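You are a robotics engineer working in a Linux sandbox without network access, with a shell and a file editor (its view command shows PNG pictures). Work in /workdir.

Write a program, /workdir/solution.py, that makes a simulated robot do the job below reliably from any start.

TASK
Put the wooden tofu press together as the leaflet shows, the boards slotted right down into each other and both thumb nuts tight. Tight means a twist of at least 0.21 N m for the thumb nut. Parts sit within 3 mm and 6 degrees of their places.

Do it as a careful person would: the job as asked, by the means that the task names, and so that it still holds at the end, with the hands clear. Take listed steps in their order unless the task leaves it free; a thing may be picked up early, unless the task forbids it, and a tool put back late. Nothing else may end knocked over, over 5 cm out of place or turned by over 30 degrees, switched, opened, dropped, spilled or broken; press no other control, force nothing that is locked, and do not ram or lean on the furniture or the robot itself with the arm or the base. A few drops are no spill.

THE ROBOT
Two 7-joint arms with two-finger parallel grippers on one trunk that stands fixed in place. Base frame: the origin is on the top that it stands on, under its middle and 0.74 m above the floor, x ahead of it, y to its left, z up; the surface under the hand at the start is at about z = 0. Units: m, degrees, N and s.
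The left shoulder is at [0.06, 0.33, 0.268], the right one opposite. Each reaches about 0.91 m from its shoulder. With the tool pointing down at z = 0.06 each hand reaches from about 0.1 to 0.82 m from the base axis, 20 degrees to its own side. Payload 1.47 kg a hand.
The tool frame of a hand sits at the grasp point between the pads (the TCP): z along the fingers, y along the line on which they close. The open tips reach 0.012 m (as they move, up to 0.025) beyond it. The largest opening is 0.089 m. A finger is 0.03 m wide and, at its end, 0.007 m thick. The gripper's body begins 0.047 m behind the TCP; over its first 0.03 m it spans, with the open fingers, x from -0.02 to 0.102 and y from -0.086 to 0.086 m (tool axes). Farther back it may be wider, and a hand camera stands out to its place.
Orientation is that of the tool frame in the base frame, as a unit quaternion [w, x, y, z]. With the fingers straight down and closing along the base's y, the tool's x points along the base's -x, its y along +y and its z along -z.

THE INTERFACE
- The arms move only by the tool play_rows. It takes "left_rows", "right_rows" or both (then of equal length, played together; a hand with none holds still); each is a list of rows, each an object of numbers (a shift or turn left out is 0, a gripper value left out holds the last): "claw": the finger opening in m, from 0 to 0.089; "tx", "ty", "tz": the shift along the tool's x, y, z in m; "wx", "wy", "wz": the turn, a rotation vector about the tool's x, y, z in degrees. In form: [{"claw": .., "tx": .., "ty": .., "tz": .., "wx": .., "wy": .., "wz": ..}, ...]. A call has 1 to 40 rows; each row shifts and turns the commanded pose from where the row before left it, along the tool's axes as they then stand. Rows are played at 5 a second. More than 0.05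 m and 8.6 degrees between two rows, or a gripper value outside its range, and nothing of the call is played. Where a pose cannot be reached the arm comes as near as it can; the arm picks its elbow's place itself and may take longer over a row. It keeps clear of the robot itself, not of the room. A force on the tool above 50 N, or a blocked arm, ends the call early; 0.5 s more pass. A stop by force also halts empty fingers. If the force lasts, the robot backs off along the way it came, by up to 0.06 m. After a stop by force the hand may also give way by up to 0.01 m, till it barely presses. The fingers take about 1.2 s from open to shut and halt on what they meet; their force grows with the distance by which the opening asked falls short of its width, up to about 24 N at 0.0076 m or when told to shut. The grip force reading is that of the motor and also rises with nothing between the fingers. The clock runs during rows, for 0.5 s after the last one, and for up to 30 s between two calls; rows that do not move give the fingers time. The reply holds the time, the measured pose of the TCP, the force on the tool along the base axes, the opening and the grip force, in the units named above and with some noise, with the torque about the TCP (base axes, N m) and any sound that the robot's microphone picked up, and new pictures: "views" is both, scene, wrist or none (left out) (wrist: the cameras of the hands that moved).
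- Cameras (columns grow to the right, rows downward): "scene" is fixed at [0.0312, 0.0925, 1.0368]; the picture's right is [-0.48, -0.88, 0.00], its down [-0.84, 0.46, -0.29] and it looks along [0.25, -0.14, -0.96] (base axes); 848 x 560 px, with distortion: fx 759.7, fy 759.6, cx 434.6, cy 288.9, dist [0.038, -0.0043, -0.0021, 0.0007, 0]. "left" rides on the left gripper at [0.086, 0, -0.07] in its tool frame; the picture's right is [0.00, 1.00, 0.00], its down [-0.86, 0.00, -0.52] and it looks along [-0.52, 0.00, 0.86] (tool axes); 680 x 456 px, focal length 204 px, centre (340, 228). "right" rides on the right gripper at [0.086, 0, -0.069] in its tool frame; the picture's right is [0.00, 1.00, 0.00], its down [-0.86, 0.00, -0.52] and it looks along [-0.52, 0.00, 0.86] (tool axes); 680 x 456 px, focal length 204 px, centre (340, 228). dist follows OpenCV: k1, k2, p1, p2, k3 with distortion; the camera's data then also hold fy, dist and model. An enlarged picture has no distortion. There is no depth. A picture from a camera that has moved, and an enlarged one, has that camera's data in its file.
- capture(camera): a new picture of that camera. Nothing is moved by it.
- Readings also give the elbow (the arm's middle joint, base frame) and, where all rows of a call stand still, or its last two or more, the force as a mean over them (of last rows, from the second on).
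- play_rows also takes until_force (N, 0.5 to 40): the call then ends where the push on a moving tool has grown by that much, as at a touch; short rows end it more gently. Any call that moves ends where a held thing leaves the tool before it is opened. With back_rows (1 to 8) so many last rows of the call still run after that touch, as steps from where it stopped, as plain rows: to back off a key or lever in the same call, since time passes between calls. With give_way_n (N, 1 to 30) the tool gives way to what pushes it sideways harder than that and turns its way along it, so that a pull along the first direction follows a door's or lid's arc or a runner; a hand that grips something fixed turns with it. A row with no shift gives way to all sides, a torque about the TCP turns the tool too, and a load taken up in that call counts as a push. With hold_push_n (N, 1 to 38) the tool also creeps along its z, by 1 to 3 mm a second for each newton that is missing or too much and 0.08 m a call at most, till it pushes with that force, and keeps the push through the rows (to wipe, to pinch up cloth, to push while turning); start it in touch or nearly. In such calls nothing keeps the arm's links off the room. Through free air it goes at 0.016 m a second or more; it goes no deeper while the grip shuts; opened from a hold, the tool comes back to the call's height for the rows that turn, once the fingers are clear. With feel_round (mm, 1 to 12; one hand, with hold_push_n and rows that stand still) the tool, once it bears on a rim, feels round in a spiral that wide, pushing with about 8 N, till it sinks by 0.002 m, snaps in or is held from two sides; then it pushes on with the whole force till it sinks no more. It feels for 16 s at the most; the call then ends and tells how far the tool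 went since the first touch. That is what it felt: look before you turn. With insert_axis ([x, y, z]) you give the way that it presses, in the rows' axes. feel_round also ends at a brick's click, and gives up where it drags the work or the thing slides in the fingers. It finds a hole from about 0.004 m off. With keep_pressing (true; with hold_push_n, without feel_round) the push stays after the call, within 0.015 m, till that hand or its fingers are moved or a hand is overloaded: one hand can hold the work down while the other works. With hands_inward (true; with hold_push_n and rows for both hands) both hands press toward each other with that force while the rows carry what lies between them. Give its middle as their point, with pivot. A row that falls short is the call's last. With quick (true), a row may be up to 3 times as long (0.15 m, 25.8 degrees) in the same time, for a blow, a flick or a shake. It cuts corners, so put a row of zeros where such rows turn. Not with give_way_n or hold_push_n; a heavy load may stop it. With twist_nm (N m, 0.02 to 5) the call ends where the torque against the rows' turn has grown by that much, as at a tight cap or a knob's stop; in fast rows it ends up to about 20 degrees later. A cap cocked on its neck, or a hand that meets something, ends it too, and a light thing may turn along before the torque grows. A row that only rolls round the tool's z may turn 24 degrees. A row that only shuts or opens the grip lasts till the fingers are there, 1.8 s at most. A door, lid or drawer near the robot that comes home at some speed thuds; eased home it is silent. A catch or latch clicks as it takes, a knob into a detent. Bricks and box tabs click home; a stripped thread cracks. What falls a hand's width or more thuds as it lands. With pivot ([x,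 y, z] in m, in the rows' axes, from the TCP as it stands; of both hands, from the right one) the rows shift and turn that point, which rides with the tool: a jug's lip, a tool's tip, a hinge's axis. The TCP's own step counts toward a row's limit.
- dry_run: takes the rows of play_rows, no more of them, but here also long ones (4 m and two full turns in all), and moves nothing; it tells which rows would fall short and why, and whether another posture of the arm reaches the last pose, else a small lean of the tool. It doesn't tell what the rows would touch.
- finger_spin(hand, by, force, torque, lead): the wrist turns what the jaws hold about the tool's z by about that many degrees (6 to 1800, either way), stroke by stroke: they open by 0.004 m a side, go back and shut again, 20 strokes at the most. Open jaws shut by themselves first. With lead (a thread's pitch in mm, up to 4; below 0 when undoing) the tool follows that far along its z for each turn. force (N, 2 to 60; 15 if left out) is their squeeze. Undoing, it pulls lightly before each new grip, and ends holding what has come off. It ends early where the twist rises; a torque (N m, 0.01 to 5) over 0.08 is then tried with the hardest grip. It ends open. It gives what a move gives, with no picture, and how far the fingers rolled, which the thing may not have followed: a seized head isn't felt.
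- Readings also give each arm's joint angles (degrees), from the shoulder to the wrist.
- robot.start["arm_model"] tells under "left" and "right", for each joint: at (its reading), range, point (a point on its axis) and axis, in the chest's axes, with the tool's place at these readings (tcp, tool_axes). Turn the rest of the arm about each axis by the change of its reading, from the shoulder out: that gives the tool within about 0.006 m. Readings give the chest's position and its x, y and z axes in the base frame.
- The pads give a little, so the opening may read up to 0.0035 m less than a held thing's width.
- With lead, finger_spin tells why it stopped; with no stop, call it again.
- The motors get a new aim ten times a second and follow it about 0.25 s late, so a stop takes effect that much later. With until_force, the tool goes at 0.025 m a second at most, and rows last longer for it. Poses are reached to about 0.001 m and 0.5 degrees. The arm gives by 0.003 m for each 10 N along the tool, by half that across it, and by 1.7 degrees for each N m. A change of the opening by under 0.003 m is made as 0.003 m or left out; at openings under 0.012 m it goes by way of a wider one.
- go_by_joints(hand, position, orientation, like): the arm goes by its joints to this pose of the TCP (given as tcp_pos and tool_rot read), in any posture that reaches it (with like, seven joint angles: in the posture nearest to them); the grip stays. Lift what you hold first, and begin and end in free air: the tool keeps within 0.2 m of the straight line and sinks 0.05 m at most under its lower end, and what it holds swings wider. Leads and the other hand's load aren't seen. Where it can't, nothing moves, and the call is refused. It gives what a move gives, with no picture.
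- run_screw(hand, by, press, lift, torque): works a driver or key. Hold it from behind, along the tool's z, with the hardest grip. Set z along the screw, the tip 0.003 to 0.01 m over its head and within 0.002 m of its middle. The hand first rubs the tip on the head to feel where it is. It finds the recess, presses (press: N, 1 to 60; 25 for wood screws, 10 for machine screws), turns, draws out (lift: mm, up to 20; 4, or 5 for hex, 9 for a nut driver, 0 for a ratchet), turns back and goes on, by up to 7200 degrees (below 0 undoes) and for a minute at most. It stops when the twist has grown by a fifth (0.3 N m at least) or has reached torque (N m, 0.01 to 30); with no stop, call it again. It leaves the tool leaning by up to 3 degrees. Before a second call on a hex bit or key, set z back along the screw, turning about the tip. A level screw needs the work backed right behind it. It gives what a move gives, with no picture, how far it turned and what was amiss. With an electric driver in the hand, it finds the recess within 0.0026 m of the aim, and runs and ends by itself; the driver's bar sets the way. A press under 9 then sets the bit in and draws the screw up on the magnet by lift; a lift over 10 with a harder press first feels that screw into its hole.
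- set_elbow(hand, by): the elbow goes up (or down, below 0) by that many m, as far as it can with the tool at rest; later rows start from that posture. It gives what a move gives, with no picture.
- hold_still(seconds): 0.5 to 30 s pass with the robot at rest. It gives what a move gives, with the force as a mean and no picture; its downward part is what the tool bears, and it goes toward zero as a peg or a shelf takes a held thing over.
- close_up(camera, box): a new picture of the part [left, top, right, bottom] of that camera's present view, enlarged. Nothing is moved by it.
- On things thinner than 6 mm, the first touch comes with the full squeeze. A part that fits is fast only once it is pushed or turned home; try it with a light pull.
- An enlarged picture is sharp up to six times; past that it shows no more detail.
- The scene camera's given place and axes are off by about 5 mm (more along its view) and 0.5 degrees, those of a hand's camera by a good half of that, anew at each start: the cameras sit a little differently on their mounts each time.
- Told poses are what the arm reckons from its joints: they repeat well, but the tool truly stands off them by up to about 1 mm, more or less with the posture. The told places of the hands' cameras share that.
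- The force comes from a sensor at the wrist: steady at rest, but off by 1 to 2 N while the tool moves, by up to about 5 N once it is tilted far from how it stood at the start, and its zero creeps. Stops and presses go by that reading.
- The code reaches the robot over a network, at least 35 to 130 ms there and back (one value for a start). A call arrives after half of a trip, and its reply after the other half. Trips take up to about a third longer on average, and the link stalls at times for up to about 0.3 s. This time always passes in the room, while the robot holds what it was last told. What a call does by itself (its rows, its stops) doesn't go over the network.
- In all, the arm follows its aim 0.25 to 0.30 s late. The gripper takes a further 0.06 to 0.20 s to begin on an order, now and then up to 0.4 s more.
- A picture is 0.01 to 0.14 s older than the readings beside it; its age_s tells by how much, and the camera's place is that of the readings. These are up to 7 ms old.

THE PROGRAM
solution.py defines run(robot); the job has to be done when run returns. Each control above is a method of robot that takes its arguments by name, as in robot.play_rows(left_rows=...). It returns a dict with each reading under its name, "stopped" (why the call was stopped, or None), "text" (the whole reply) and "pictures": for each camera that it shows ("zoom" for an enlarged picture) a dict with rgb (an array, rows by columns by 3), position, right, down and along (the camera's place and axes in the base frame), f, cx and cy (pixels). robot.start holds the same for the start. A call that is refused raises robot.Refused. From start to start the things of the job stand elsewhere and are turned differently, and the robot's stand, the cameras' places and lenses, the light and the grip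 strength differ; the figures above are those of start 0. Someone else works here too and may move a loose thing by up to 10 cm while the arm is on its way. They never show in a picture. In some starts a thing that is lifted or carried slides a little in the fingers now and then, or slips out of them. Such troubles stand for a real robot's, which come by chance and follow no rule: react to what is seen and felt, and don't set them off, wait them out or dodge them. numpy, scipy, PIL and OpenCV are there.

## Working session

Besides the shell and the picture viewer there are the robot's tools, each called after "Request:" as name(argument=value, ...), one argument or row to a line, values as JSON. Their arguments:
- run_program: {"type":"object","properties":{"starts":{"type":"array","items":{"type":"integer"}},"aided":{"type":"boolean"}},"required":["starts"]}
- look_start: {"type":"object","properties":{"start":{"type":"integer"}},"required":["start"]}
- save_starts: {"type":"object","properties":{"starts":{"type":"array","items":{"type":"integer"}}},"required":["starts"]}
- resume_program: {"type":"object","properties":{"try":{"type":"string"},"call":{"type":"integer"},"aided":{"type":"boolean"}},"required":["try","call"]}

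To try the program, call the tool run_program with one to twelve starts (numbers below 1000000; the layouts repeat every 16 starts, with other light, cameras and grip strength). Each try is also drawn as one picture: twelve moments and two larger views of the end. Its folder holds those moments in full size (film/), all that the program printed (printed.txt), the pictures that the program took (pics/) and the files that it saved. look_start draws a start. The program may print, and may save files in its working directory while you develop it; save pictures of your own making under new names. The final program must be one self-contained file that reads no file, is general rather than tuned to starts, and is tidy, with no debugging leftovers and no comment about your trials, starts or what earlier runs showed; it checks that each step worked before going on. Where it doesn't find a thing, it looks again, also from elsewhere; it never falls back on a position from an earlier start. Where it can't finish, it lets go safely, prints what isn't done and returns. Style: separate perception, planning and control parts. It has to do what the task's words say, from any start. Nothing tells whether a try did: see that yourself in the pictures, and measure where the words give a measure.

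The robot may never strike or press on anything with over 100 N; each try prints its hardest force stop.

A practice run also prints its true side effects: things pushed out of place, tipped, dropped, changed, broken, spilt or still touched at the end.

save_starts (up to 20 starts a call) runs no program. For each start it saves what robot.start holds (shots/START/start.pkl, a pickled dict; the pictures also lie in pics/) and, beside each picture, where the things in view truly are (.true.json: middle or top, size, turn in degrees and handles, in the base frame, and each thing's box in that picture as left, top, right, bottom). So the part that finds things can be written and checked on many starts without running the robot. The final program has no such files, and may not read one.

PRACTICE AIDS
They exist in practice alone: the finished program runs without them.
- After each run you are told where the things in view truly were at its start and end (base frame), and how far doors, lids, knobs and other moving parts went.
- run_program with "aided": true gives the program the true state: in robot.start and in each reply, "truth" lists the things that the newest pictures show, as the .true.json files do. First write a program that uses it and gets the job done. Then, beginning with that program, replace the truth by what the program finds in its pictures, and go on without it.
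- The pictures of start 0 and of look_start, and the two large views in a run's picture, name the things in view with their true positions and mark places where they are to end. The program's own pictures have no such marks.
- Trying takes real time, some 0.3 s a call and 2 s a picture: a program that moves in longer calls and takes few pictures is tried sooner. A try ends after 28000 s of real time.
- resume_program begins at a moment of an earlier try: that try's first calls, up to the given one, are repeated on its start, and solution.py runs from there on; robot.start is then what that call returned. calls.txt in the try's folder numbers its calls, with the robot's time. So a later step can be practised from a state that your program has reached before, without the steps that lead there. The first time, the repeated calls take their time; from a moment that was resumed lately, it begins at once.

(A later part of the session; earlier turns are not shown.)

```bash
cd /workdir/src; cat 44_plan.py 46_choose.py
```

```text
FINGER_SLACK = 14 * MM     # how much wider than the part the fingers come and go
CARRY_LEVEL = 0.18         # the height of a part's foot between its places
PICK_LIFT = 15 * MM        # a part first goes straight up by this much
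PICK_HOVER = 60 * MM       # and from there back along the tool, to where the hand has its first close look
PLACE_HOVER = 22 * MM      # how far above its first touch a part is lined up
STEEPEST = 60 * DEG        # the most that a tool leans at a part's place
HANDOVER_PLACE = (0.3, 0, 0.3)
STROKE = 90 * DEG          # how far the wrist turns a nut at one go
PARKED = np.radians([80, -5, -80, 45, 0, 130, 0])    # upright, with the shoulder's bulge turned to the back
LOOKOUTS = PARKED + np.radians([[0, 0, 0, 0, 0, 0, 0], [0, 0, 22, 0, 0, 0, 0], [0, 0, 0, 25, 0, -15, 0]])


@dataclass(frozen=True, eq=False)
class Grasp:
    """A part between the fingers; with no width, shut finger tips rest on it."""
    kind: Kind
    width: float
    held: np.ndarray    # the part's pose in the tool's frame
    cost: float = 0.0

    @property
    def opening(self):
        return self.width + FINGER_SLACK if self.width else 0.0

    @property
    def sideways(self):
        """Whether the fingers are on the part's top and foot."""
        return abs(self.held[1, 2]) > 0.7

    def tool_at(self, part):
        return part @ inverse(self.held)


@dataclass
class Way:
    """Tool poses: those that lead in from free air, and those at the goal, where room is tight."""
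    aloft: list
    tight: list
    loaded: bool = True    # the part goes along the way too
    cost: float = 0.0


@dataclass
class Reach:
    """The posture from which an arm goes in to a part's pose."""
    cost: float
    posture: np.ndarray
    part: np.ndarray


@dataclass
class Transfer:
    """How one arm takes a thing or, with a shift, slides it over the table."""
    cost: float
    arm: Arm
    thing: Thing
    grasp: Grasp
    pick: Reach
    shift: np.ndarray = None


def leaning_tool(lean, width, x, tip_level):
    """The tool from above that pinches at that x, with the lowest edge of its tips at that level."""
    tool = DOWN @ pose(turn=(0, lean, 0))
    downhill = -np.sign(tool[2, 0])
    pinch_x = min(abs(lean) / (30 * DEG), 1) * 8 * MM if width else FINGER_HALF_WIDTH
    pinch, lowest = (apply(tool, (downhill * out, 0, tip_reach(width))) for out in (pinch_x, FINGER_HALF_WIDTH))
    return shifted(tool, (x - pinch[0], 0, tip_level - lowest[2]))


@functools.cache
def grasps(kind, holds=()):
    """The ways to grip a part by these holds or by all of its own, the plainest first."""
    options = []
    for hold in holds or kind.holds:
        leans = np.arange(-hold.lean, hold.lean + 1e-6, 10 * DEG if kind.round else 5 * DEG)
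        shifts = np.arange(hold.span[0], hold.span[1] + 1e-6, 5 * MM)
        for lean, shift, shallow in itertools.product(leans, np.union1d(-shifts, shifts), (False, True)):
            tool = leaning_tool(lean, hold.width, shift, hold.tip_level + 2.5 * MM * shallow)
            unseen = shift < -kind.footprint[0] / 2    # all of the part lies behind the fingers, as the camera sees it
            cost = hold.cost + abs(lean) / (50 * DEG) + (abs(shift) - hold.span[0]) / 0.06 + 3 * unseen + 2 * shallow
            options.append(Grasp(kind, hold.width, inverse(tool) @ hold.rest, cost))
    return sorted(options, key=lambda grasp: grasp.cost)


def touches(thing):
    """The ways to set the shut finger tips on a thing's top, at or near its middle."""
    middle, skin = apply(thing.pose, thing.kind.middle), apply(thing.pose, thing.kind.shape.skin(5 * MM))
    top = skin[np.linalg.norm((skin - middle)[:, :2], axis=1) < 10 * MM, 2].max()
    for lean, x, yaw in itertools.product((0, -15, 15, -30, 30), (0, -8 * MM, 8 * MM), range(0, 360, 45)):
        tool = flat(*middle[:2], yaw * DEG) @ leaning_tool(lean * DEG, 0.0, x, top)
        yield Grasp(thing.kind, 0.0, inverse(tool) @ thing.pose, abs(lean) / 50 + abs(x) / 0.02)


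def aloft(tool, grasp):
    return raised(tool, max(CARRY_LEVEL - (tool @ grasp.held)[2, 3], 0.02))


def pick_way(source, grasp):
    grip = grasp.tool_at(source)
    lifted = shifted(grip, PICK_LIFT * unit(Z_AXIS - grip[2, 1] * grip[:3, 1]))
    hover = lifted @ pose((0, 0, -PICK_HOVER))
    return Way([aloft(hover, grasp), hover, lifted], [grip])


def look_way(source, grasp):
    top, hover, _ = pick_way(source, grasp).aloft
    return Way([top, hover], [hover], loaded=False)


def handover_way(source, grasp):
    return replace(pick_way(source, grasp), loaded=False)


def slide_way(source, grasp, shift):
    way = pick_way(source, grasp)
    return Way(way.aloft, [shifted(way.tight[0], share * shift) for share in np.linspace(0, 1, 5)])


def table_way(target, grasp):
    """A hand that would lean far lets its part go tilted, and from just above the table if its tips are lower."""
    tool = grasp.tool_at(target)
    lean = np.arctan2(tool[2, 0], -tool[2, 2])
    tilt = np.clip(abs(lean) - 35 * DEG, 0, 22 * DEG) * (target[2, 2] > 0.9)
    tool = tool @ pose(grasp.held[:3, 3], -np.sign(lean) * tilt * Y_AXIS) @ pose(-grasp.held[:3, 3])
    tool = raised(tool, -apply(tool @ grasp.held, grasp.kind.corners)[:, 2].min())
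    fall = np.clip(MM - apply(tool, gripper_shape(round(grasp.opening, 3)).skin(5 * MM))[:, 2].min(), 0, 12 * MM)
    hover = raised(tool, fall + PLACE_HOVER)
    return Way([aloft(hover, grasp), hover], [raised(tool, fall)], cost=fall / 0.01 + tilt / (30 * DEG))


def place_way(target, grasp, step):
    if step.seat is None:
        return table_way(target, grasp)
    hover = raised(grasp.tool_at(target), step.gates[0] + PLACE_HOVER)
    rolls = np.linspace(0, 1.25 * STROKE, 6) if step.screwed else [0.0]
    return Way([aloft(hover, grasp), hover], [grasp.tool_at(target @ flat(0, 0, -roll)) for roll in rolls])


def filled_in(poses, step):
    """The poses with more between them."""
    filled = [poses[0]]
    for start, end in zip(poses, poses[1:]):
        filled += [between(start, end, share) for share in np.linspace(0, 1, int(distance(start, end) / step) + 2)[1:]]
    return filled


def cheapest(options):
    return min(filter(None, options), key=lambda option: option.cost, default=None)


class Planner:
    """Finds grasps, postures and routes that keep clear of the world and of the robot itself."""

    def __init__(self, arms, world):
        self.arms, self.world = arms, world
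        self.feet = np.vstack([FOOT_BALLS + (*arm.shoulder[:2], 0, 0) for arm in arms])
        self.tried = []    # tool poses that have been gone for; a second try prefers another

    @staticmethod
    def strain(arm, postures):
        """The cost of postures that are twisted, near a joint's end, straight at the wrist, or near a stall."""
        twist = np.clip(np.abs(postures[..., [2, 4, 6]]) - (0.3, 0.5, 1.6), 0, None) @ (0.3, 0.15, 0.08)
        ends = shortfall(arm.slack(postures), 20 * DEG) + shortfall(np.abs(postures[..., 5]), 20 * DEG)
        return twist + ends + 10 * sum(shortfall(np.abs(postures - stall).max(-1), 45 * DEG) for stall in arm.stalls)

    def other(self, arm):
        return self.arms[1 - self.arms.index(arm)]

    def gaps(self, arm, postures, other, room, points):
        """For each posture, the least gap of the links to anything and of the hand to the arm and the other's balls."""
        balls, tools = arm.balls(postures)
        moving, hand = balls[:, BALL_LINKS >= 2], as_balls(placed_all(tools, points))
        return np.min([room.gaps(moving[..., :3], moving[..., 3]).min(1), (moving[..., 2] - moving[..., 3]).min(1),
                       ball_gaps(moving, other), ball_gaps(balls[:, BALL_LINKS >= 5], balls[:, BALL_LINKS <= 2]),
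                       ball_gaps(hand, np.r_[other, self.feet]), ball_gaps(hand, balls[:, BALL_LINKS <= 3])], 0)

    def tracks(self, arm, postures, poses, room, opening, other_posture, margin):
        """What it costs to lead the tool through the poses from each posture, and the postures at the end."""
        track, keeps_up = arm.follow(postures, filled_in(poses, 0.05))
        other = self.other(arm).balls(other_posture[None])[0][0]
        gaps = self.gaps(arm, track.reshape(-1, 7), other, room, hand_points(opening, 0.025))
        gaps = gaps.reshape(track.shape[:2]).min(1)
        costs = self.strain(arm, track).max(1) + 1.5 * shortfall(gaps, 0.04)
        costs[~keeps_up | (gaps < margin) | (arm.slack(track).min(1) < 4 * DEG)] = np.inf
        return costs, track[:, -1]

    def posture_for(self, arm, way, room, opening, other_posture=PARKED):
        """The cost and the best posture from which the arm can lead its tool along the way."""
        poses = (way.aloft + way.tight)[::-1]
        postures = arm.solve(poses[0])
        if not len(postures):
            return np.inf, None
        costs, ends = self.tracks(arm, postures, poses, room, opening, other_posture, 6 * MM)
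        return costs.min(), ends[costs.argmin()]

    @staticmethod
    def crowding(way, grasp, room, margin=1.5 * MM):
        """The cost of a way for the hand and its part; infinite where either comes within the margin of something."""
        if way.tight[0][2, 2] > -np.cos(STEEPEST):
            return np.inf
        points = hand_points(grasp.opening, 5 * MM)
        points = points[points[:, 2] > -0.135]
        near_tips = points[:, 2] > tip_reach(grasp.opening) - 0.025
        gaps = room.gaps(placed_all(way.tight, points), far=0.012)
        if gaps.min() < margin or (apply(way.tight[0], points)[:, 2] - 8 * MM * ~near_tips).min() < margin - MM:
            return np.inf
        hand = room.gaps(placed_all(filled_in(way.aloft, 0.03), hand_points(grasp.opening, 8 * MM)), far=0.012).min()
        parts = [tool @ grasp.held for tool in filled_in(way.aloft, 0.015) + way.tight]
        part = room.gaps(placed_all(parts, grasp.kind.shape.skin(8 * MM))).min(1)
        if hand < margin or way.loaded and part.min() < min(margin, part[-len(way.tight)] - MM):
            return np.inf
        return 3 * shortfall(min((gaps + 7 * MM * near_tips).min(), hand), 0.011)

    def ways_in(self, grasp, places, room, make_way, margin=1.5 * MM):
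        """For each of the part's poses, (the way's cost, that pose, the way), the cheapest first."""
        options = []
        for part in places:
            way = make_way(part, grasp)
            tries = sum(np.abs(offset(tool, way.tight[0]) / np.repeat([12 * MM, 12 * DEG], 3)).max() < 1
                        for tool in self.tried)
            options.append((self.crowding(way, grasp, room, margin) + tries + way.cost, part, way))
        return sorted(options, key=lambda option: option[0])

    def reach(self, arm, grasp, options, room, other_posture=PARKED):
        """The cheapest of the ways in for one arm, if it has one."""
        best = None
        for crowding, part, way in options:
            if crowding + 0.05 >= (best.cost if best else np.inf):
                break
            cost, posture = self.posture_for(arm, way, room, grasp.opening, other_posture)
            cost += crowding + max(0.0, -arm.side * part[1, 3])
            if cost < (best.cost if best else np.inf):
                best = Reach(cost, posture, part)
        return best

    def placing(self, arm, grasp, step, target):
        """How the arm sets down the part that it holds, if it can."""
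        if not step.accepts(grasp.held):
            return None
        room, make_way = Room(self.world.solids()), functools.partial(place_way, step=step)
        options = self.ways_in(grasp, ways_round(target, step.kind.turns), room, make_way, 0.0)
        return self.reach(arm, grasp, options, room)

    def transfer(self, thing, step, target):
        """The best way to take the thing from where it is to the target."""
        room, best = Room(self.world.solids(thing)), None
        sources, targets = (ways_round(place, thing.kind.turns) for place in (thing.pose, target))
        for grasp in grasps(thing.kind, step.holds):
            bound = best.cost - grasp.cost - 0.1 if best else np.inf
            if bound < 0.15:
                break
            picks = self.ways_in(grasp, sources, room, pick_way)
            if picks[0][0] >= bound:
                continue
            places = self.ways_in(grasp, targets, room, functools.partial(place_way, step=step))
            for arm in self.arms if picks[0][0] + places[0][0] < bound else []:
                pick = self.reach(arm, grasp, picks, room)
                place = pick and self.reach(arm, grasp, places, room)
                if place:
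                    best = cheapest([best, Transfer(grasp.cost + pick.cost + place.cost, arm, thing, grasp, pick)])
        return best

    def picks(self, thing, source, holds=(), most=np.inf, make_way=pick_way):
        """Ways to take the thing up from a source, by grasps that cost that much at most, the plainest first."""
        room = Room(self.world.solids(thing))
        for grasp in itertools.takewhile(lambda grasp: grasp.cost < most, grasps(thing.kind, holds)):
            options = self.ways_in(grasp, ways_round(source, thing.kind.turns), room, make_way)
            for arm in self.arms:
                pick = self.reach(arm, grasp, options, room)
                if pick:
                    yield Transfer(grasp.cost + pick.cost, arm, thing, grasp, pick)

    def closer_look(self, thing):
        """A way to take the thing that is only known to be free as far as the first close look."""
        return cheapest(itertools.islice(self.picks(thing, thing.pose, make_way=look_way), 12))

    def still_free(self, transfer, way, posture, other_posture):
        """Whether an arm that has come near a thing can go on along the way, now that this is known exactly."""
        room, grasp = Room(self.world.solids(transfer.thing)), transfer.grasp
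        poses = way.aloft[1:] + way.tight
        costs, _ = self.tracks(transfer.arm, posture[None], poses, room, grasp.opening, other_posture, 4.5 * MM)
        return np.isfinite(costs[0] + self.crowding(way, grasp, room, 0.0))

    def taking_over(self, arm, grasp, posture):
        """How the other arm takes the part that this one holds out in that posture, if it can."""
        tool, taker = arm.forward(posture[None])[0][0], self.other(arm)
        thing, best = Thing(grasp.kind, tool @ grasp.held), None
        room = Room(self.world.solids() + [(gripper_shape(round(grasp.opening, 3), True), tool)])
        for other in grasps(grasp.kind, grasp.kind.holds[:1]):
            if other.held[2, 2] < -np.cos(DEG):
                options = self.ways_in(other, ways_round(thing.pose, 2), room, handover_way, 8 * MM)
                pick = self.reach(taker, other, options, room, posture)
                best = cheapest([best, pick and Transfer(other.cost + pick.cost, taker, thing, other, pick)])
        return best

    def holding_out(self, arm, grasp):
        """The posture in which the arm offers a part that it holds sideways; the two tools will meet in a V."""
        tools = [pose(HANDOVER_PLACE, (-arm.side * 45 * DEG, 0, 0)) @ way for way in ways_round(DOWN, 2)]
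        tool = max(tools, key=lambda tool: (tool @ grasp.held)[2, 2])
        way = Way([tool, tool @ pose((0, 0, -PICK_HOVER))], [tool])
        cost, posture = self.posture_for(arm, way, Room(self.world.solids()), grasp.opening)
        return posture if np.isfinite(cost) and self.taking_over(arm, grasp, posture) else None

    def sideways_pick(self, thing):
        """The way to take up a thing that lies on its side, so that the other hand can take it over."""
        picks = self.picks(thing, thing.pose, thing.kind.side_holds) if thing.kind.side_holds else ()
        return next((pick for pick in sorted(itertools.islice(picks, 60), key=lambda pick: pick.cost)
                     if self.holding_out(pick.arm, pick.grasp) is not None), None)

    def room_to_slide(self, thing, shift):
        """The cost of taking the thing up after it has been slid by that shift; infinite if something is in the way."""
        sweep = apply(thing.pose, thing.kind.shape.skin(8 * MM)) + np.linspace(0, shift, 9)[:, None]
        gaps = np.minimum(Room(self.world.solids(thing)).gaps(sweep).min(1), ball_gaps(as_balls(sweep), self.feet))
        free = gaps.min() > min(3 * MM, gaps[0] - MM)
        holds = thing.kind.holds + thing.kind.side_holds
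        pick = free and next(self.picks(thing, shifted(thing.pose, shift), holds, 0.3), None)
        return pick.cost + 8 * np.linalg.norm(shift) if pick else np.inf

    def slide(self, thing):
        """How a flat thing that no grasp gets at is slid to where there is room."""
        if thing.kind.soft or apply(thing.pose, thing.kind.corners)[:, 2].max() > 0.04:    # it would cling, or tip
            return None
        shifts = [length * way for length in (0.04, 0.07, 0.11) for way in circle(12)]
        room, costs = Room(self.world.solids(thing)), np.array([self.room_to_slide(thing, shift) for shift in shifts])
        for shift in [shifts[i] for i in np.argsort(costs)[:5] if np.isfinite(costs[i])]:
            best = None
            for grasp, arm in itertools.product(touches(thing), self.arms):
                options = self.ways_in(grasp, [thing.pose], room, functools.partial(slide_way, shift=shift), 5 * MM)
                reach = self.reach(arm, grasp, options, room)
                best = cheapest([best, reach and Transfer(grasp.cost + reach.cost, arm, thing, grasp, reach, shift)])
            if best:
                return best
        return None

    def free_places(self, kind, target):
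        """Free places on the table for a part of that kind, the handiest for the target first."""
        spots = np.mgrid[0.15:0.46:0.025, -0.55:0.5:0.025, 0.005:0.006].reshape(3, -1).T
        needed = kind.footprint[0] / 2 + 0.02
        room = Room(self.world.solids()).gaps(spots, far=needed + 0.04) - needed
        bearings = spots[:, :2] - np.where(spots[:, 1:2] > 0, *(arm.shoulder[:2] for arm in self.arms))
        stretch = np.linalg.norm(bearings, axis=1)
        costs = np.abs(stretch - 0.33) + 0.3 * np.linalg.norm(spots - target[:3, 3], axis=1) - 3 * room
        costs[(room < 0) | (stretch < 0.2)] = np.inf
        for _ in range(6):
            if np.isinf(costs.min()):
                return
            spot, bearing = spots[costs.argmin()], np.arctan2(*bearings[costs.argmin()][::-1])
            costs[np.linalg.norm(spots - spot, axis=1) < 0.07] = np.inf
            for yaw in [bearing] if kind.round else bearing + np.array([0, 90, 45, -45]) * DEG:
                yield flat(*spot[:2], yaw)

    def lying_places(self, kind, lay):
        """The free places near a pose, with the part tilted as in that pose."""
        rest = shifted(lay, -np.r_[apply(lay, kind.middle)[:2], apply(lay, kind.corners)[:, 2].min()])
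        return (way @ rest for place in self.free_places(kind, lay) for way in ways_round(place, 8 if kind.round else 2))

    def route(self, arm, start, goal, other_posture, points):
        """Postures to pass through on a free way between two postures, if there is one.

        The points cover the hand and its load, in the tool's frame.
        """
        room, other = Room(self.world.solids()), self.other(arm).all_balls(other_posture)

        def gaps(postures):
            hand = placed_all(arm.forward(postures)[0], points)
            return np.min([self.gaps(arm, postures, other, room, points), room.gaps(hand).min(1),
                           hand[..., 2].min(1) - 0.13], 0)

        @functools.cache
        def free(i, j):
            span = np.abs(nodes[j] - nodes[i]).max()
            shares = np.linspace(0, 1, int(span / (4 * DEG)) + 2)
            wanted = np.full(len(shares), 0.02)
            for node, way in ((i, shares * span), (j, (1 - shares) * span)):
                if node < 2:
                    wanted = np.minimum(wanted, ends[node] - 3 * MM + 0.015 * way)
            return (gaps(nodes[i] + np.outer(shares, nodes[j] - nodes[i])) > wanted).all()

        ends, detours = gaps(np.array([start, goal])), self.detours(arm, start, goal)
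        nodes = np.r_[[start, goal], detours[gaps(detours) > 0.025]]
        lengths = np.linalg.norm((nodes[:, None] - nodes) * (1, 1, 1, 1, 0.5, 0.5, 0.2), axis=2) + 0.2
        for _ in range(500):
            previous, route = dijkstra(lengths, indices=1, return_predecessors=True)[1], [0]
            if previous[0] < 0:
                break
            while route[-1] != 1:
                route.append(previous[route[-1]])
            blocked = next((leg for leg in zip(route, route[1:]) if not free(*sorted(leg))), None)
            if not blocked:
                return list(nodes[route[1:]])
            lengths[blocked], lengths[blocked[::-1]] = 0, 0
        return None

    @staticmethod
    def detours(arm, start, goal):
        """Postures that may help to get round something: higher up, further out, parked, and some near those."""
        detours = [PARKED, start, goal]
        for posture in (start, goal, (start + goal) / 2):
            tool = arm.forward(posture[None])[0][0]
            inward = unit((0.3, 0.1 * arm.side, tool[2, 3]) - tool[:3, 3])
            for shift in (0.08 * Z_AXIS, 0.18 * Z_AXIS, 0.08 * (inward + Z_AXIS), 0.16 * inward + 0.08 * Z_AXIS):
                track, keeps_up = arm.follow(posture[None], filled_in([tool, shifted(tool, shift)], 0.06))
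                detours += [track[0, -1]] if keeps_up[0] else []
        detours = np.array([np.r_[detour[:6], end[6]] for detour in detours for end in (start, goal)])
        strays = np.repeat(detours, 2, 0) + np.random.default_rng(0).normal(0, 15 * DEG, (2 * len(detours), 7))
        detours = np.r_[detours, strays]
        return detours[arm.slack(detours) > 4 * DEG]
class Chooser:
    """Decides which part is taken next, and how."""

    DETOUR = 2.0    # what it costs to set a part down and take it again

    def __init__(self, planner):
        self.planner, self.world = planner, planner.world
        self.considered = set()

    def ahead(self, step):
        """A planner for the time when that step's turn has come."""
        return Planner(self.planner.arms, self.world.up_to(step))

    def stopovers(self, kind):
        """The free places from which a part of that kind can be taken to its seat when its turn comes."""
        step = self.world.step_for(kind)
        later, target = self.ahead(step), self.world.seat_of(step)
        return (place for place in self.planner.free_places(kind, target)
                if later.transfer(Thing(kind, place), step, target))

    def halfway_places(self, kind, lay):
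        """The free places at which a part that lay toppled can lie on its side, so as to be set upright next."""
        if tilt_of(lay) > 45 * DEG and not kind.side_holds:
            lay = next(filter(on_its_side, kind.rests), lay)
            for place in self.planner.lying_places(kind, lay):
                upright = flat(*apply(place, kind.middle)[:2], yaw_of(place))
                if self.planner.transfer(Thing(kind, place), Step(kind, None), upright):
                    yield place

    def to_stopover(self, things):
        kind = things[0].kind
        transfers = (cheapest(self.planner.transfer(thing, Step(kind, None), place) for thing in things)
                     for place in itertools.chain(self.stopovers(kind), self.halfway_places(kind, things[0].pose)))
        return next(filter(None, transfers), None)

    def making_way(self):
        """The taking of a part that can be gripped now, but hardly once the press has grown beside it."""
        for thing in self.world.loose:
            if thing not in self.considered and distance(thing.pose, self.world.base.pose) < 0.2:
                self.considered.add(thing)
                later, now = (len(list(itertools.islice(planner.picks(thing, thing.pose), 10)))
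                              for planner in (self.ahead(self.world.step_for(thing.kind)), self.planner))
                if 2 * later < now:
                    return self.to_stopover([thing])
        return None

    def for_step(self, step):
        """The taking of a part for the step: straight, by a stopover, from hand to hand, or after a look or a slide."""
        planner, things = self.planner, self.world.loose_ones(step.kind)
        handy = [thing for thing in things if any(planner.picks(thing, thing.pose))]
        straight = cheapest(planner.transfer(thing, step, self.world.seat_of(step)) for thing in handy)
        awkward = straight.pick.cost - self.DETOUR if straight else np.inf
        stopover = handy and awkward > 0 and self.to_stopover(handy)
        return ((stopover if stopover and stopover.pick.cost < awkward else straight)
                or cheapest(map(planner.sideways_pick, things))
                or cheapest(planner.closer_look(thing) for thing in things if not thing.examined)
                or cheapest(map(planner.slide, things)))

    def lodged(self, step):
        """How to get at a part that has fallen into the step's place, or has been left in it, if there is one."""
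        target = self.world.seat_of(step)
        for thing in self.world.loose_ones(step.kind):
            x, y, z = (thing.pose - target)[:3, 3]
            entered = z < step.gates[-1] + (3 * MM if step.screwed else -2 * MM)
            square = step.kind.round or abs(wrapped(yaw_of(thing.pose) - yaw_of(target), np.pi)) < 5 * DEG
            if entered and square and np.hypot(x, y) < 4 * MM and tilt_of(thing.pose) < 10 * DEG:
                rest = replace(self.world, loose=[other for other in self.world.loose if other is not thing])
                planner = Planner(self.planner.arms, rest)
                for grasp, arm in itertools.product(grasps(step.kind, step.holds), planner.arms):
                    reach = planner.placing(arm, grasp, step, target)
                    if reach:
                        return Transfer(reach.cost, arm, thing, grasp, replace(reach, part=raised(reach.part, z)))
        return None
```

```bash
cd /workdir/src; cat 50_hand.py 52_crew.py 60_job.py
```

```text
# =============================================================================
# Control
# =============================================================================


class Setback(Exception):
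    """Something did not work out; the text says what."""


class Misfit(Setback):
    """A close look has shown that a plan does not fit; nothing has been disturbed."""


class Hand:
    """One arm with its gripper and its camera."""

    SWING = 60 * DEG       # the most that a joint turns in one move by joints
    SHARPEST = 6.0         # the most useful enlargement

    def __init__(self, robot, name):
        self.robot, self.name = robot, name
        chest = pose(robot.start["chest position"], squared_up(np.transpose(robot.start["chest axes"])))
        self.arm = Arm(robot.start["arm_model"][name], chest)
        self.read(robot.start)
        picture = robot.start["pictures"][name]
        self.mount = self.told_mount = inverse(self.tool) @ told_frame(picture)
        self.wide = View(picture, self.camera)
        self.load = None     # the grasp in which it holds a part, as last seen
        self.lay = None      # the pose in which that part lay
        self.taken = None    # that part's pose in the tool's frame as it was taken, or after it last slid

    def read(self, reply):
        w, *xyz = reply[f"{self.name}_tool_rot"]
        self.tool = pose(reply[f"{self.name}_tcp_pos"], Rotation.from_quat([*xyz, w]).as_matrix())
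        self.posture = np.radians(reply[f"{self.name}_joint angles"])
        self.opening = reply[f"{self.name}_gripper_width"]
        self.force = np.array(reply[f"{self.name}_force"])
        self.twist = -self.tool[:3, 2] @ reply[f"{self.name}_wrist_torque"]
        self.stopped = reply.get("stopped")
        return reply

    @property
    def camera(self):
        return self.tool @ self.mount

    @property
    def blocker(self):
        return gripper_shape(round(self.opening, 3)), self.tool

    @property
    def part(self):
        """The pose of the part that the hand holds."""
        return self.tool @ self.load.held

    @property
    def downward(self):
        """The way straight down, in the tool's axes."""
        return (-self.tool[2, :3]).tolist()

    @property
    def blockers(self):
        return [self.blocker] + ([(self.load.kind.shape, self.part)] if self.load else [])

    @property
    def outline(self):
        """Points all over the hand and its load, in the tool's frame."""
        points = hand_points(self.opening, 0.018)
        return np.r_[points, apply(self.load.held, self.load.kind.shape.skin(0.012))] if self.load else points

    def check_load(self):
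        if self.load and abs(self.opening - self.load.width) > 4 * MM:
            name, self.load = self.load.kind.name, None
            raise Setback(f"the {name} is not between the fingers")

    def play(self, rows, **options):
        return self.read(self.robot.play_rows(**{f"{self.name}_rows": rows}, **options))

    @staticmethod
    def rows_between(start, end, step):
        way = offset(start, end)
        count = int(max(np.linalg.norm(way[:3]) / step, np.linalg.norm(way[3:]) / (4 * DEG))) + 1
        shares = [np.r_[way[:3] @ pose(turn=way[3:] * k / count)[:3, :3], way[3:] / DEG] / count for k in range(count)]
        return [dict(zip(("tx", "ty", "tz", "wx", "wy", "wz"), share.tolist())) for share in shares]

    def play_all(self, rows, **options):
        """Play the rows and a still one; tells whether nothing stopped them."""
        rows = rows + [{}]
        for first in range(0, len(rows), 40):
            self.play(rows[first:first + 40], **options)
            if self.stopped:
                return False
        return True

    def move(self, *goals, step=0.02, **options):
        """Go straight from goal to goal, by that step a row; tells whether the tool got there."""
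        legs = zip((self.tool, *goals), goals)
        rows = [row for leg in legs for row in self.rows_between(*leg, step)]
        return self.play_all(rows, **options) and distance(self.tool, goals[-1]) < 5 * MM

    def go(self, *goals, step=0.02, **options):
        """Like move, where nothing should be in the way."""
        arrived = self.move(*goals, step=step, **options)
        if not (arrived or self.stopped) and distance(self.tool, goals[-1]) < 12 * MM:    # a push had bent the arm
            arrived = self.move(goals[-1], step=step, **options)
        self.check_load()
        if not arrived and distance(self.tool, goals[-1]) > 3 * MM:
            self.arm.stalls += [] if self.stopped else [self.posture]
            raise Setback(f"the {self.name} hand was stopped on its way")

    def rise(self):
        """Go straight up till the hand and its load are above everything."""
        lack = CARRY_LEVEL - apply(self.tool, self.outline)[:, 2].min()
        if lack > 5 * MM:
            self.move(raised(self.tool, lack), step=0.01)

    def ease_to(self, goal, **options):
        """Come down on the goal from just above, so that the arm's play lies along the vertical."""
        above = raised(goal, 4 * MM)
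        rows = self.rows_between(self.tool, above, 0.012) + [{}] + self.rows_between(above, goal, 2.1 * MM)
        return self.play_all(rows, **options)

    def set_opening(self, opening):
        self.play([{"claw": float(opening)}])

    def let_go(self, opening):
        self.set_opening(opening)
        self.load = None

    def swing(self, postures):
        """Go by the joints through the postures, as long as the arm keeps to them."""
        for goal in postures:
            pieces = int(np.abs(goal - self.posture).max() / self.SWING) + 1
            for posture in np.linspace(self.posture, goal, pieces + 1)[1:]:
                tool = self.arm.forward(posture[None])[0][0]
                *xyz, w = Rotation.from_matrix(tool[:3, :3]).as_quat().tolist()
                try:
                    self.read(self.robot.go_by_joints(hand=self.name, position=tool[:3, 3].tolist(),
                                                      orientation=[w, *xyz], like=np.degrees(posture).tolist()))
                except self.robot.Refused:
                    return
                if self.stopped or self.arm.apart(posture, self.posture) > 0.035:
                    return

    def roll(self, angle, first=(), **options):
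        """Turn briskly about the tool's axis, after the rows given first; tells whether nothing stopped that."""
        count = int(abs(angle) / (24 * DEG)) + 1
        return self.play_all([*first] + [{"wz": angle / DEG / count}] * count, **options)

    def feel_round(self, push):
        """Push straight down and feel for the way in."""
        self.play([{}] * 10, hold_push_n=push, feel_round=2, insert_axis=self.downward)

    def mean_twist(self, count):
        """The torque with which the tool turns something about its axis, as a mean of readings at rest."""
        twists = []
        for _ in range(count):
            self.play([{}])
            twists.append(self.twist)
        return np.mean(twists)

    def viewed(self, picture):
        """The picture as a view; its axes also tell the tool's turn more finely than the readings do."""
        self.tool = pose(self.tool[:3, 3], (told_frame(picture) @ inverse(self.told_mount))[:3, :3])
        return View(picture, self.camera)

    def glance(self):
        """The camera's whole view."""
        return self.viewed(self.robot.capture(camera=self.name)["pictures"][self.name])

    def look_at(self, points, margin=8 * MM):
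        """An enlarged view of the points and of that much round them."""
        local = apply(inverse(self.camera), points)
        depth = np.maximum(local[:, 2:], 0.03)
        size = self.wide.size
        low, high = (np.clip(bound(self.wide.centre + self.wide.focal * (local[:, :2] + sign * margin) / depth, 0),
                             0, size) for bound, sign in ((np.min, -1), (np.max, 1)))
        half = size / 2 * max(((high - low) / size).max(), 1 / self.SHARPEST)
        return self.viewed(self.close_up(np.clip((low + high) / 2, half, size - half), half))

    def close_up(self, middle, half):
        box = np.r_[middle - half, middle + half].round(1).tolist()
        return self.robot.close_up(camera=self.name, box=box)["pictures"]["zoom"]

    def scan(self):
        """The whole view, and a sharper one of the work area, pieced together from enlarged pictures."""
        wide = self.glance()
        half, tiles = wide.size // 8, []
        middle = np.clip(wide.project(np.array([0.295, -0.05, 0])), half * (3, 2), wide.size - half * (3, 2))
        for row, column in itertools.product((-1, 1), (-2, 0, 2)):
            centre = middle.astype(int) + half * (column, row)
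            (left, top), (right, bottom), tile = centre - half, centre + half, self.close_up(centre, half)
            tiles.append({**tile, "rgb": tile["rgb"] * (wide.rgb[top:bottom, left:right].mean() / tile["rgb"].mean())})
        rgb = np.vstack([np.hstack([tile["rgb"] for tile in row]) for row in (tiles[:3], tiles[3:])])
        return wide, self.viewed({**tiles[0], "rgb": rgb})

    def calibrate(self):
        """Find how the camera really sits, from how it sees the open fingers."""
        shape = open_fingers_shape()
        view = self.look_at(apply(self.tool, shape.samples[:, :3]), 12 * MM)
        fit = fit_edges([view], shape, self.tool, [3 * MM, 3 * MM, 5 * MM] + 3 * [0.6 * DEG], view.frame)
        self.mount = inverse(fit.pose) @ view.frame
        return fit
class Crew:
    """The two hands, what they know of the work place, and how they get about in it."""

    LOOKOUT_LEVEL = 0.42

    def __init__(self, robot):
        self.hands = [Hand(robot, name) for name in ("left", "right")]
        self.world = World.unseen([hand.tool[1, 3] for hand in self.hands])
        self.planner = Planner([hand.arm for hand in self.hands], self.world)

    @property
    def carrier(self):
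        return next((hand for hand in self.hands if hand.load), None)

    def hand_of(self, arm):
        return next(hand for hand in self.hands if hand.arm is arm)

    def other(self, hand):
        return self.hands[1 - self.hands.index(hand)]

    def wake(self):
        """Get to know the cameras, and lift the hands clear of the table, which has not been seen yet."""
        for hand in self.hands:
            hand.calibrate()
            hand.move(raised(hand.tool, max(0.0, self.LOOKOUT_LEVEL - hand.tool[2, 3])), step=0.04)

    def travel(self, hand, posture):
        """Go to the posture; if the arm insists on a slightly different one for the same pose, that will do."""
        goal = hand.arm.forward(posture[None])[0][0]
        for leeway in (0.035, 0.05, 0.07, 0.09):
            route = self.planner.route(hand.arm, hand.posture, posture, self.other(hand).posture, hand.outline)
            hand.swing(route or [])
            hand.check_load()
            if distance(hand.tool, goal) < 0.012 and hand.arm.apart(hand.posture, posture) < leeway:
                return
        raise Setback(f"the {hand.name} arm finds no free way")

    def park(self, hand, posture=PARKED):
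        if hand.arm.apart(hand.posture, posture) > 0.035:
            hand.rise()
            self.travel(hand, posture)

    def park_both(self, posture=PARKED):
        """Park the hands as far as they get, the one that is further out first."""
        for hand in 2 * sorted(self.hands, key=lambda hand: -hand.arm.side * hand.tool[1, 3]):
            try:
                self.park(hand, posture)
            except Setback as setback:
                print(f"While parking: {setback}.")

    def take_stock(self, lookout):
        """Look the whole table over for the base and for the parts that are still to be built in."""
        hints = [hand.tool for hand in self.hands if hand.tool[2, 3] < 0.45] + self.planner.tried[-6:]
        self.park_both()
        self.park_both(lookout)
        wanted = [step.kind for step in self.world.steps_left]
        if self.carrier:
            wanted.remove(self.carrier.load.kind)
        balls = np.vstack([hand.arm.balls(hand.posture[None])[0][0, BALL_LINKS <= 4] for hand in self.hands])
        scans = [[view.without(hand.blockers + [(MAST, np.eye(4))], balls) for view in hand.scan()]
                 for hand in self.hands]
        survey = Survey(*map(list, zip(*scans)))
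        if not survey.update(self.world, wanted, hints):
            raise Setback("the base is not in sight")
# =============================================================================
# The job
# =============================================================================


class Job:
    """Goes through the leaflet's steps; after a setback it looks the table over again."""

    SETBACKS = 7    # for one step
    MOVES = 30

    def __init__(self, robot):
        self.crew, self.failures = Crew(robot), (Setback, robot.Refused)
        self.world, self.planner, self.chooser = self.crew.world, self.crew.planner, Chooser(self.crew.planner)
        self.taken_over = Counter()

    def fetch(self, step):
        """With empty hands: take a part up, slide one out, or go on with one that is in its place."""
        crew, chooser = self.crew, self.chooser
        if not self.world.loose_ones(step.kind):
            raise Setback(f"no {step.kind.name} is in sight")
        lodged = (step.screwed or self.taken_over[step] < 2) and chooser.lodged(step)
        transfer = lodged or chooser.making_way() or chooser.for_step(step)
        if not transfer:
            self.world.misses += [thing.pose for thing in self.world.loose_ones(step.kind)]
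            raise Setback(f"the {step.kind.name} is out of reach")
        hand = crew.hand_of(transfer.arm)
        crew.park(crew.other(hand))
        if lodged:
            self.taken_over[step] += 1
            Fitter(crew, hand, step, transfer.pick).take_over(transfer)
        elif transfer.shift is None:
            Taker(crew, transfer).take()
        else:
            Taker(crew, transfer).slide()

    def put_aside(self, hand, *choices):
        """Set the hand's part down at the first of the choices of places that it gets to, or else as it lay."""
        kind = hand.load.kind
        for target in itertools.chain(*choices, self.planner.lying_places(kind, hand.lay)):
            reach = self.planner.placing(hand.arm, hand.load, Step(kind, None), target)
            if reach:
                return set_down(self.crew, hand, reach)
        raise Setback(f"there is no place to set the {kind.name} down")

    def deliver(self, hand, step):
        """With a part in the hand: build it in, hand it over, or set it down for another grasp."""
        crew, load = self.crew, hand.load
        crew.park(crew.other(hand))
        if load.sideways:
            posture = self.planner.holding_out(hand.arm, load)
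            return self.put_aside(hand) if posture is None else hand_over(crew, hand, posture)
        reach = load.kind is step.kind and self.planner.placing(hand.arm, load, step, self.world.seat_of(step))
        if reach:
            return Fitter(crew, hand, step, reach).build_in()
        return self.put_aside(hand, self.chooser.stopovers(load.kind), self.chooser.halfway_places(load.kind, hand.lay))

    def build(self):
        """Work till all steps are done, or one has been tried long enough."""
        setbacks, moves, in_doubt = Counter(), Counter(), True
        while self.world.steps_left:
            step = self.world.steps_left[0]
            moves[step] += 1
            if setbacks[step] >= self.SETBACKS or moves[step] > self.MOVES:
                return
            try:
                if in_doubt:
                    self.crew.take_stock(LOOKOUTS[max(setbacks[step] - 1, 0) % len(LOOKOUTS)])
                in_doubt = False
                if self.crew.carrier:
                    self.deliver(self.crew.carrier, step)
                else:
                    self.fetch(step)
            except self.failures as setback:
                print(f"Setback: {setback}.")
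                setbacks[step] += 1
                in_doubt = not isinstance(setback, Misfit) or bool(self.crew.carrier)

    def clear_hands(self):
        """Set down what is still held, and park."""
        for _ in range(3):
            hand = self.crew.carrier
            try:
                if hand:
                    hand.rise()
                    self.put_aside(hand)
            except self.failures as setback:
                print(f"Setback: {setback}.")
        self.crew.park_both()

    def run(self):
        self.crew.wake()
        self.build()
        self.clear_hands()
        missing = ", ".join(step.kind.name for step in self.world.steps_left)
        print(f"Not built in: {missing}." if missing else "The press is together.")


def run(robot):
    Job(robot).run()
```

```bash
cd /workdir/src; cat 54_handle.py
```

```text
GUARD = 6.0    # newtons at which a move that should be free stops


class Taker:
    """Picks a part up, or slides it over the table."""

    SLIDING_PUSH = 6.0    # N
    MOST_PULL = 9.0

    def __init__(self, crew, transfer):
        self.crew, self.world, self.transfer = crew, crew.world, transfer
        self.hand = crew.hand_of(transfer.arm)
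        self.thing, self.kind, self.grasp = transfer.thing, transfer.thing.kind, transfer.grasp

    def way_in(self, doubt):
        """Look at the part, and give the way to it as it lies now."""
        fit = sight_loose(self.hand, self.world, self.thing, doubt)
        if fit.support < 0.5 or fit.quality < 0.45:
            self.world.misses.append(self.thing.pose)
            raise Setback(f"the {self.kind.name} is not where it was")
        self.world.correct(self.thing, fit.pose)
        way = pick_way(fit.pose, self.grasp)
        if not self.crew.planner.still_free(self.transfer, way, self.hand.posture, self.crew.other(self.hand).posture):
            self.hand.rise()
            raise Misfit(f"there is no room to grip the {self.kind.name} that way")
        return way

    def come_near(self):
        """Bring the hand to just above the part; gives the way on from there."""
        hand, pick = self.hand, self.transfer.pick
        way = pick_way(pick.part, self.grasp)
        self.crew.planner.tried.append(way.tight[0])
        hand.set_opening(self.grasp.opening)
        self.crew.travel(hand, pick.posture)
        self.thing.pose = pick.part
        hand.go(way.aloft[1], until_force=GUARD)
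        way = self.way_in(5 * MM)
        hand.go(*way.aloft[1:], step=0.005, until_force=GUARD)
        return way

    def grip(self):
        """Shut the fingers, which centre the part and square it between them."""
        hand, planned = self.hand, self.grasp.held
        hand.set_opening(self.grasp.width - 1.5 * MM if self.kind.soft else 0.0)
        hand.play([{}])
        seen = inverse(hand.tool) @ self.thing.pose
        hand.taken = pose(np.where(Y_AXIS, planned[:3, 3], seen[:3, 3]),
                          turn_of(seen @ inverse(planned)) * Y_AXIS) @ pose(turn=planned[:3, :3])
        hand.load, hand.lay = replace(self.grasp, held=hand.taken), self.thing.pose
        hand.check_load()
        self.world.loose.remove(self.thing)

    def take_hold(self):
        hand = self.hand
        hand.go(self.come_near().tight[0], step=0.004, until_force=GUARD)
        way = self.way_in(2 * MM)
        if distance(hand.tool, way.tight[0]) > 1.2 * MM:
            hand.ease_to(way.tight[0], until_force=GUARD)
        self.grip()

    def take(self):
        hand = self.hand
        self.take_hold()
        top, hover, lifted = pick_way(hand.part, hand.load).aloft
        if not hand.move(lifted, step=0.005, until_force=self.MOST_PULL):
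            hand.check_load()
            hand.let_go(self.grasp.opening)
            raise Setback(f"the {self.kind.name} does not come free")
        hand.go(hover, top)
        watch_load(hand, self.world, [hand.look_at(apply(hand.part, self.kind.corners))])

    def slide(self):
        hand, shift = self.hand, self.transfer.shift
        hand.move(raised(self.come_near().tight[0], -4 * MM), step=0.002, until_force=3)
        if not hand.stopped:
            raise Setback(f"the finger tips do not meet the {self.kind.name}")
        pushing, start = {"hold_push_n": self.SLIDING_PUSH, "insert_axis": hand.downward}, hand.tool
        hand.play([{}] * 5, **pushing)
        hand.move(shifted(hand.tool, shift), step=0.003, **pushing)
        self.thing.pose = shifted(self.thing.pose, (hand.tool - start)[:3, 3] * (1, 1, 0))
        hand.rise()


def watch_load(hand, world, views):
    """See how the hand holds its part now; it is taken to have slid only if that fits clearly better."""
    load = hand.load
    fit, slid = sight_held(hand, world, views, hand.taken, 0.5 * MM), sight_held(hand, world, views, load.held, 6 * MM)
    if slid.quality > fit.quality + 0.12 and slid.support > fit.support:
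        fit, hand.taken = slid, inverse(hand.tool) @ slid.pose
    if fit.support < 0.35 and load.kind.soft:
        hand.load = None
        raise Setback(f"the {load.kind.name} is not between the fingers")
    hand.load = replace(load, held=inverse(hand.tool) @ fit.pose)


def hand_over(crew, giver, posture):
    """Hold the part out in that posture, and let the other hand take it by its top."""
    crew.travel(giver, posture)
    watch_load(giver, crew.world, [giver.look_at(apply(giver.part, giver.load.kind.corners))])
    transfer = crew.planner.taking_over(giver.arm, giver.load, giver.posture)
    if not transfer:
        raise Setback(f"the other hand does not get at the {giver.load.kind.name}")
    crew.world.loose.append(transfer.thing)
    Taker(crew, transfer).take_hold()
    giver.let_go(giver.load.opening)
    giver.go(giver.tool @ pose((0, 0, -0.11)), step=0.01, until_force=GUARD)


def set_down(crew, hand, reach):
    """Set the hand's part down on the table."""
    crew.travel(hand, reach.posture)
    watch_load(hand, crew.world, [hand.look_at(apply(hand.part, hand.load.kind.corners))])
    grasp = hand.load
    way = table_way(reach.part, grasp)
    hand.go(*way.aloft, until_force=GUARD)
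    hand.move(raised(way.tight[0], -3 * MM), step=0.002, until_force=3)
    hand.check_load()
    crew.world.loose.append(Thing(grasp.kind, reach.part))
    hand.let_go(grasp.opening)
    hand.go(*pick_way(hand.tool @ grasp.held, grasp).aloft[::-1], step=0.01)


class Fitter:
    """Builds the hand's part into the press."""

    ABOVE = 4 * MM         # how far above a gate a part is lined up
    IN_LINE = 0.5 * MM
    HOME = 2.5 * MM
    FIRM = 8.0             # N; a part that bears this push can feel for its way in
    ASIDES = np.array([(0, 0), (0, 0), (1, 0), (-1, 0), (0, 1), (0, -1), (2, 0), (-2, 0)])

    def __init__(self, crew, hand, step, reach):
        self.crew, self.world, self.hand, self.step, self.kind = crew, crew.world, hand, step, step.kind
        self.posture = reach.posture
        self.seat = flat(*step.seat[:2, 3], yaw_of(inverse(self.world.base.pose) @ reach.part), step.seat[2, 3])

    @property
    def target(self):
        return self.world.base.pose @ self.seat

    @property
    def height(self):
        """How far the held part is above its seat."""
        return self.hand.part[2, 3] - self.target[2, 3]

    def watch_base(self, views, doubt, blockers=()):
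        fit = sight_base(self.hand, self.world, views, blockers, doubt)
        if fit.support < 0.45 or fit.weakest < 0.15:
            raise Setback("the base is not where it was")
        self.world.base.pose = flat(*fit.pose[:2, 3], yaw_of(fit.pose), fit.pose[2, 3])

    def look(self, points):
        """A view of the whole base and a closer one of the points."""
        return [self.hand.look_at(apply(self.world.base.pose, BASE.corners)), self.hand.look_at(points)]

    def measure(self):
        """See how the held part stands to the base."""
        hand, corners = self.hand, self.kind.corners
        mouth = apply(raised(self.target, min(self.step.gates[0], self.height)), corners * (1, 1, 0))
        views = self.look(np.r_[apply(hand.part, corners), mouth])
        watch_load(hand, self.world, views)
        self.watch_base(views, 2 * MM)
        if self.kind.round:
            self.seat = flat(*self.seat[:2, 3], yaw_of(inverse(self.world.base.pose) @ hand.part), self.seat[2, 3])

    def line_up(self, height, aside):
        """Bring the part to that height above its seat, as nearly as the arm's play allows."""
        hand, goal = self.hand, self.target @ pose((*aside, height))
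        for _ in range(6):
            miss = apply(hand.part, self.kind.corners) - apply(goal, self.kind.corners)
            if np.hypot(*miss[:, :2].T).max() < self.IN_LINE and np.abs(miss[:, 2]).max() < 1.5 * MM:
                break
            hand.ease_to(hand.load.tool_at(goal), until_force=GUARD)
            hand.check_load()

    def lower(self, height):
        """Go straight down to that height above the seat, or till the part meets something, and look."""
        hand = self.hand
        hand.move(raised(hand.tool, height - self.height), step=1.5 * MM, until_force=self.step.push)
        hand.check_load()
        self.measure()

    def approach(self):
        hand = self.hand
        self.crew.travel(hand, self.posture)
        views = [hand.look_at(apply(self.world.base.pose, BASE.corners), 15 * MM)]
        self.watch_base(views, 6 * MM)
        way = place_way(self.target, hand.load, self.step)
        self.crew.planner.tried.append(way.tight[0])
        if np.isinf(Planner.crowding(way, hand.load, Room(self.world.solids()), -0.5 * MM)):
            raise Setback(f"there is no room to set the {self.kind.name} in")
        hand.go(*way.aloft, until_force=GUARD)
        self.measure()

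    def pass_gate(self, gate, aside):
        """Lead the part through a gate, on to just above the next one or to its seat; tells whether it got through."""
        step = self.step
        then = max([other + self.ABOVE for other in step.gates if other < gate], default=-3 * MM)
        enough = gate - step.entry if step.entry and then < 0 else max(then, 0) + self.HOME
        self.line_up(gate + self.ABOVE, aside)
        self.lower(then)
        if self.height > enough and step.push >= self.FIRM:
            self.hand.feel_round(step.push)
            self.lower(then)
        return self.height < enough

    def insert(self):
        """Lead the part through its gates; where it sticks, back off and try again a little to one side."""
        gates = list(self.step.gates)
        self.line_up(gates[0] + self.ABOVE, (0, 0))
        self.measure()
        for aside in self.ASIDES * self.step.play:
            while gates and self.pass_gate(gates[0], aside):
                gates.pop(0)
            if not gates:
                return
            self.hand.go(raised(self.hand.tool, gates[0] + self.ABOVE - self.height), step=0.003)
        raise Setback(f"the {self.kind.name} does not go in")

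    def press_home(self):
        """Press on the part's top with the finger tips, on either side in turn; tells whether it is felt to be home."""
        hand, top, felt = self.hand, self.kind.corners[:, 2].max(), []
        hand.set_opening(0.0)
        points = apply(hand.tool, hand_points(0.0, 3 * MM))
        tips = shifted(hand.tool, -points[points[:, 2] < points[:, 2].min() + MM].mean(0))
        for x in np.array([-1, 1, -1, 1, -1]) * 23 * MM:
            home = shifted(tips, apply(self.target, (x, 0, top)))
            above = raised(home, self.step.gates[-1] + 10 * MM)
            hand.go(above, step=0.01, until_force=GUARD)
            hand.move(raised(home, -5 * MM), step=0.002, until_force=12)
            felt.append(abs(hand.tool[2, 3] - home[2, 3]) < self.HOME)
            hand.go(above, step=0.01)
            if felt[-2:] == [True, True]:
                return True
        return False

    def looks_right(self):
        """Look at how the part sits; a nut, which has been felt to be tight, gets the benefit of the doubt."""
        views = self.look(apply(self.target, self.kind.corners))
        self.watch_base(views, 2 * MM, [(self.kind.shape, self.target)])
        fit = sight_seated(self.hand, self.world, views, self.kind, self.target)
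        miss = apply(fit.pose, self.kind.corners) - apply(self.target, self.kind.corners)
        return miss[:, 2].max() < 3 * MM if fit.support > 0.6 else self.step.screwed

    def finish(self):
        """Screw the held part home if it is a nut, let go, and see to it that the part sits right."""
        hand, opening = self.hand, self.hand.load.opening
        home = self.height < self.HOME or self.kind.round
        if self.step.screwed:
            Screwer(hand, self.target).screw_home()
        hand.let_go(opening)
        hand.go(raised(hand.tool, self.step.gates[0] + PLACE_HOVER), step=0.005, until_force=GUARD)
        if not (home and self.looks_right()) and (self.kind.round or not (self.press_home() or self.looks_right())):
            raise Setback(f"the {self.kind.name} does not sit right")
        self.world.built.append(Thing(self.kind, self.seat))
        hand.rise()

    def build_in(self):
        self.approach()
        self.insert()
        self.finish()

    def take_over(self, transfer):
        """Go on with a part that is in its place already, but perhaps not home."""
        Taker(self.crew, transfer).take_hold()
        self.measure()
        if not self.step.screwed:
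            self.lower(-3 * MM)
        self.finish()


class Screwer:
    """Runs the hand's nut, which rests on its thread, down to its seat and tightens it."""

    PUSH = 5.0         # N; keeps the base from turning along, and takes little from the grip
    TIGHT = 0.21       # N m
    AMPLE = 0.32
    OPEN = 40 * MM

    def __init__(self, hand, seat):
        self.hand = hand
        self.start = flat(*seat[:2, 3], yaw_of(hand.tool) - np.pi, hand.load.tool_at(seat)[2, 3]) @ DOWN

    def turn_back(self):
        hand = self.hand
        hand.roll(offset(hand.tool, self.start)[5], [{"claw": self.OPEN}])
        if distance(hand.tool, self.start) > MM:
            hand.ease_to(self.start)

    def brisk_stroke(self):
        """Tells whether the nut turned freely."""
        free = self.hand.roll(STROKE, [{"claw": 0.0}], twist_nm=0.12)
        self.turn_back()
        return free

    def slow_stroke(self):
        """Turn till the torque is ample or the pads ride up over the nut's lobes; gives the torque that it bore."""
        hand, step, window = self.hand, 2.5 * DEG, 4
        at_rest, twists = hand.mean_twist(5), []
        hand.set_opening(0.0)
        narrowest = hand.opening
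        hand.play([{}] * 4, hold_push_n=self.PUSH)
        while len(twists) * step < STROKE:
            hand.play([{"wz": step / DEG}, {}], hold_push_n=self.PUSH)
            twists.append(hand.twist - at_rest)
            narrowest = min(narrowest, hand.opening)
            borne = np.convolve(twists, np.ones(window) / window)
            slipping = narrowest < NUT.holds[0].width + 0.3 * MM and hand.opening > narrowest + 0.7 * MM
            if slipping or borne.max() > self.AMPLE or (borne > 0.15).sum() * step > 50 * DEG:
                break
        self.turn_back()
        return borne.max()

    def screw_home(self):
        hand = self.hand
        hand.play_all([{"wz": STROKE / DEG / 12, "tz": 0.1 * MM}] * 12, twist_nm=0.15)
        hand.load = None
        self.turn_back()
        resisted = 0
        for _ in range(45):
            if resisted or not self.brisk_stroke():
                borne = self.slow_stroke()
                resisted += borne > 0.15
                if borne > self.TIGHT + 0.03 or (resisted > 2 and borne > self.TIGHT):
                    return
                if resisted > 4:
                    break
        raise Setback("the thumb nut does not get tight")
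```

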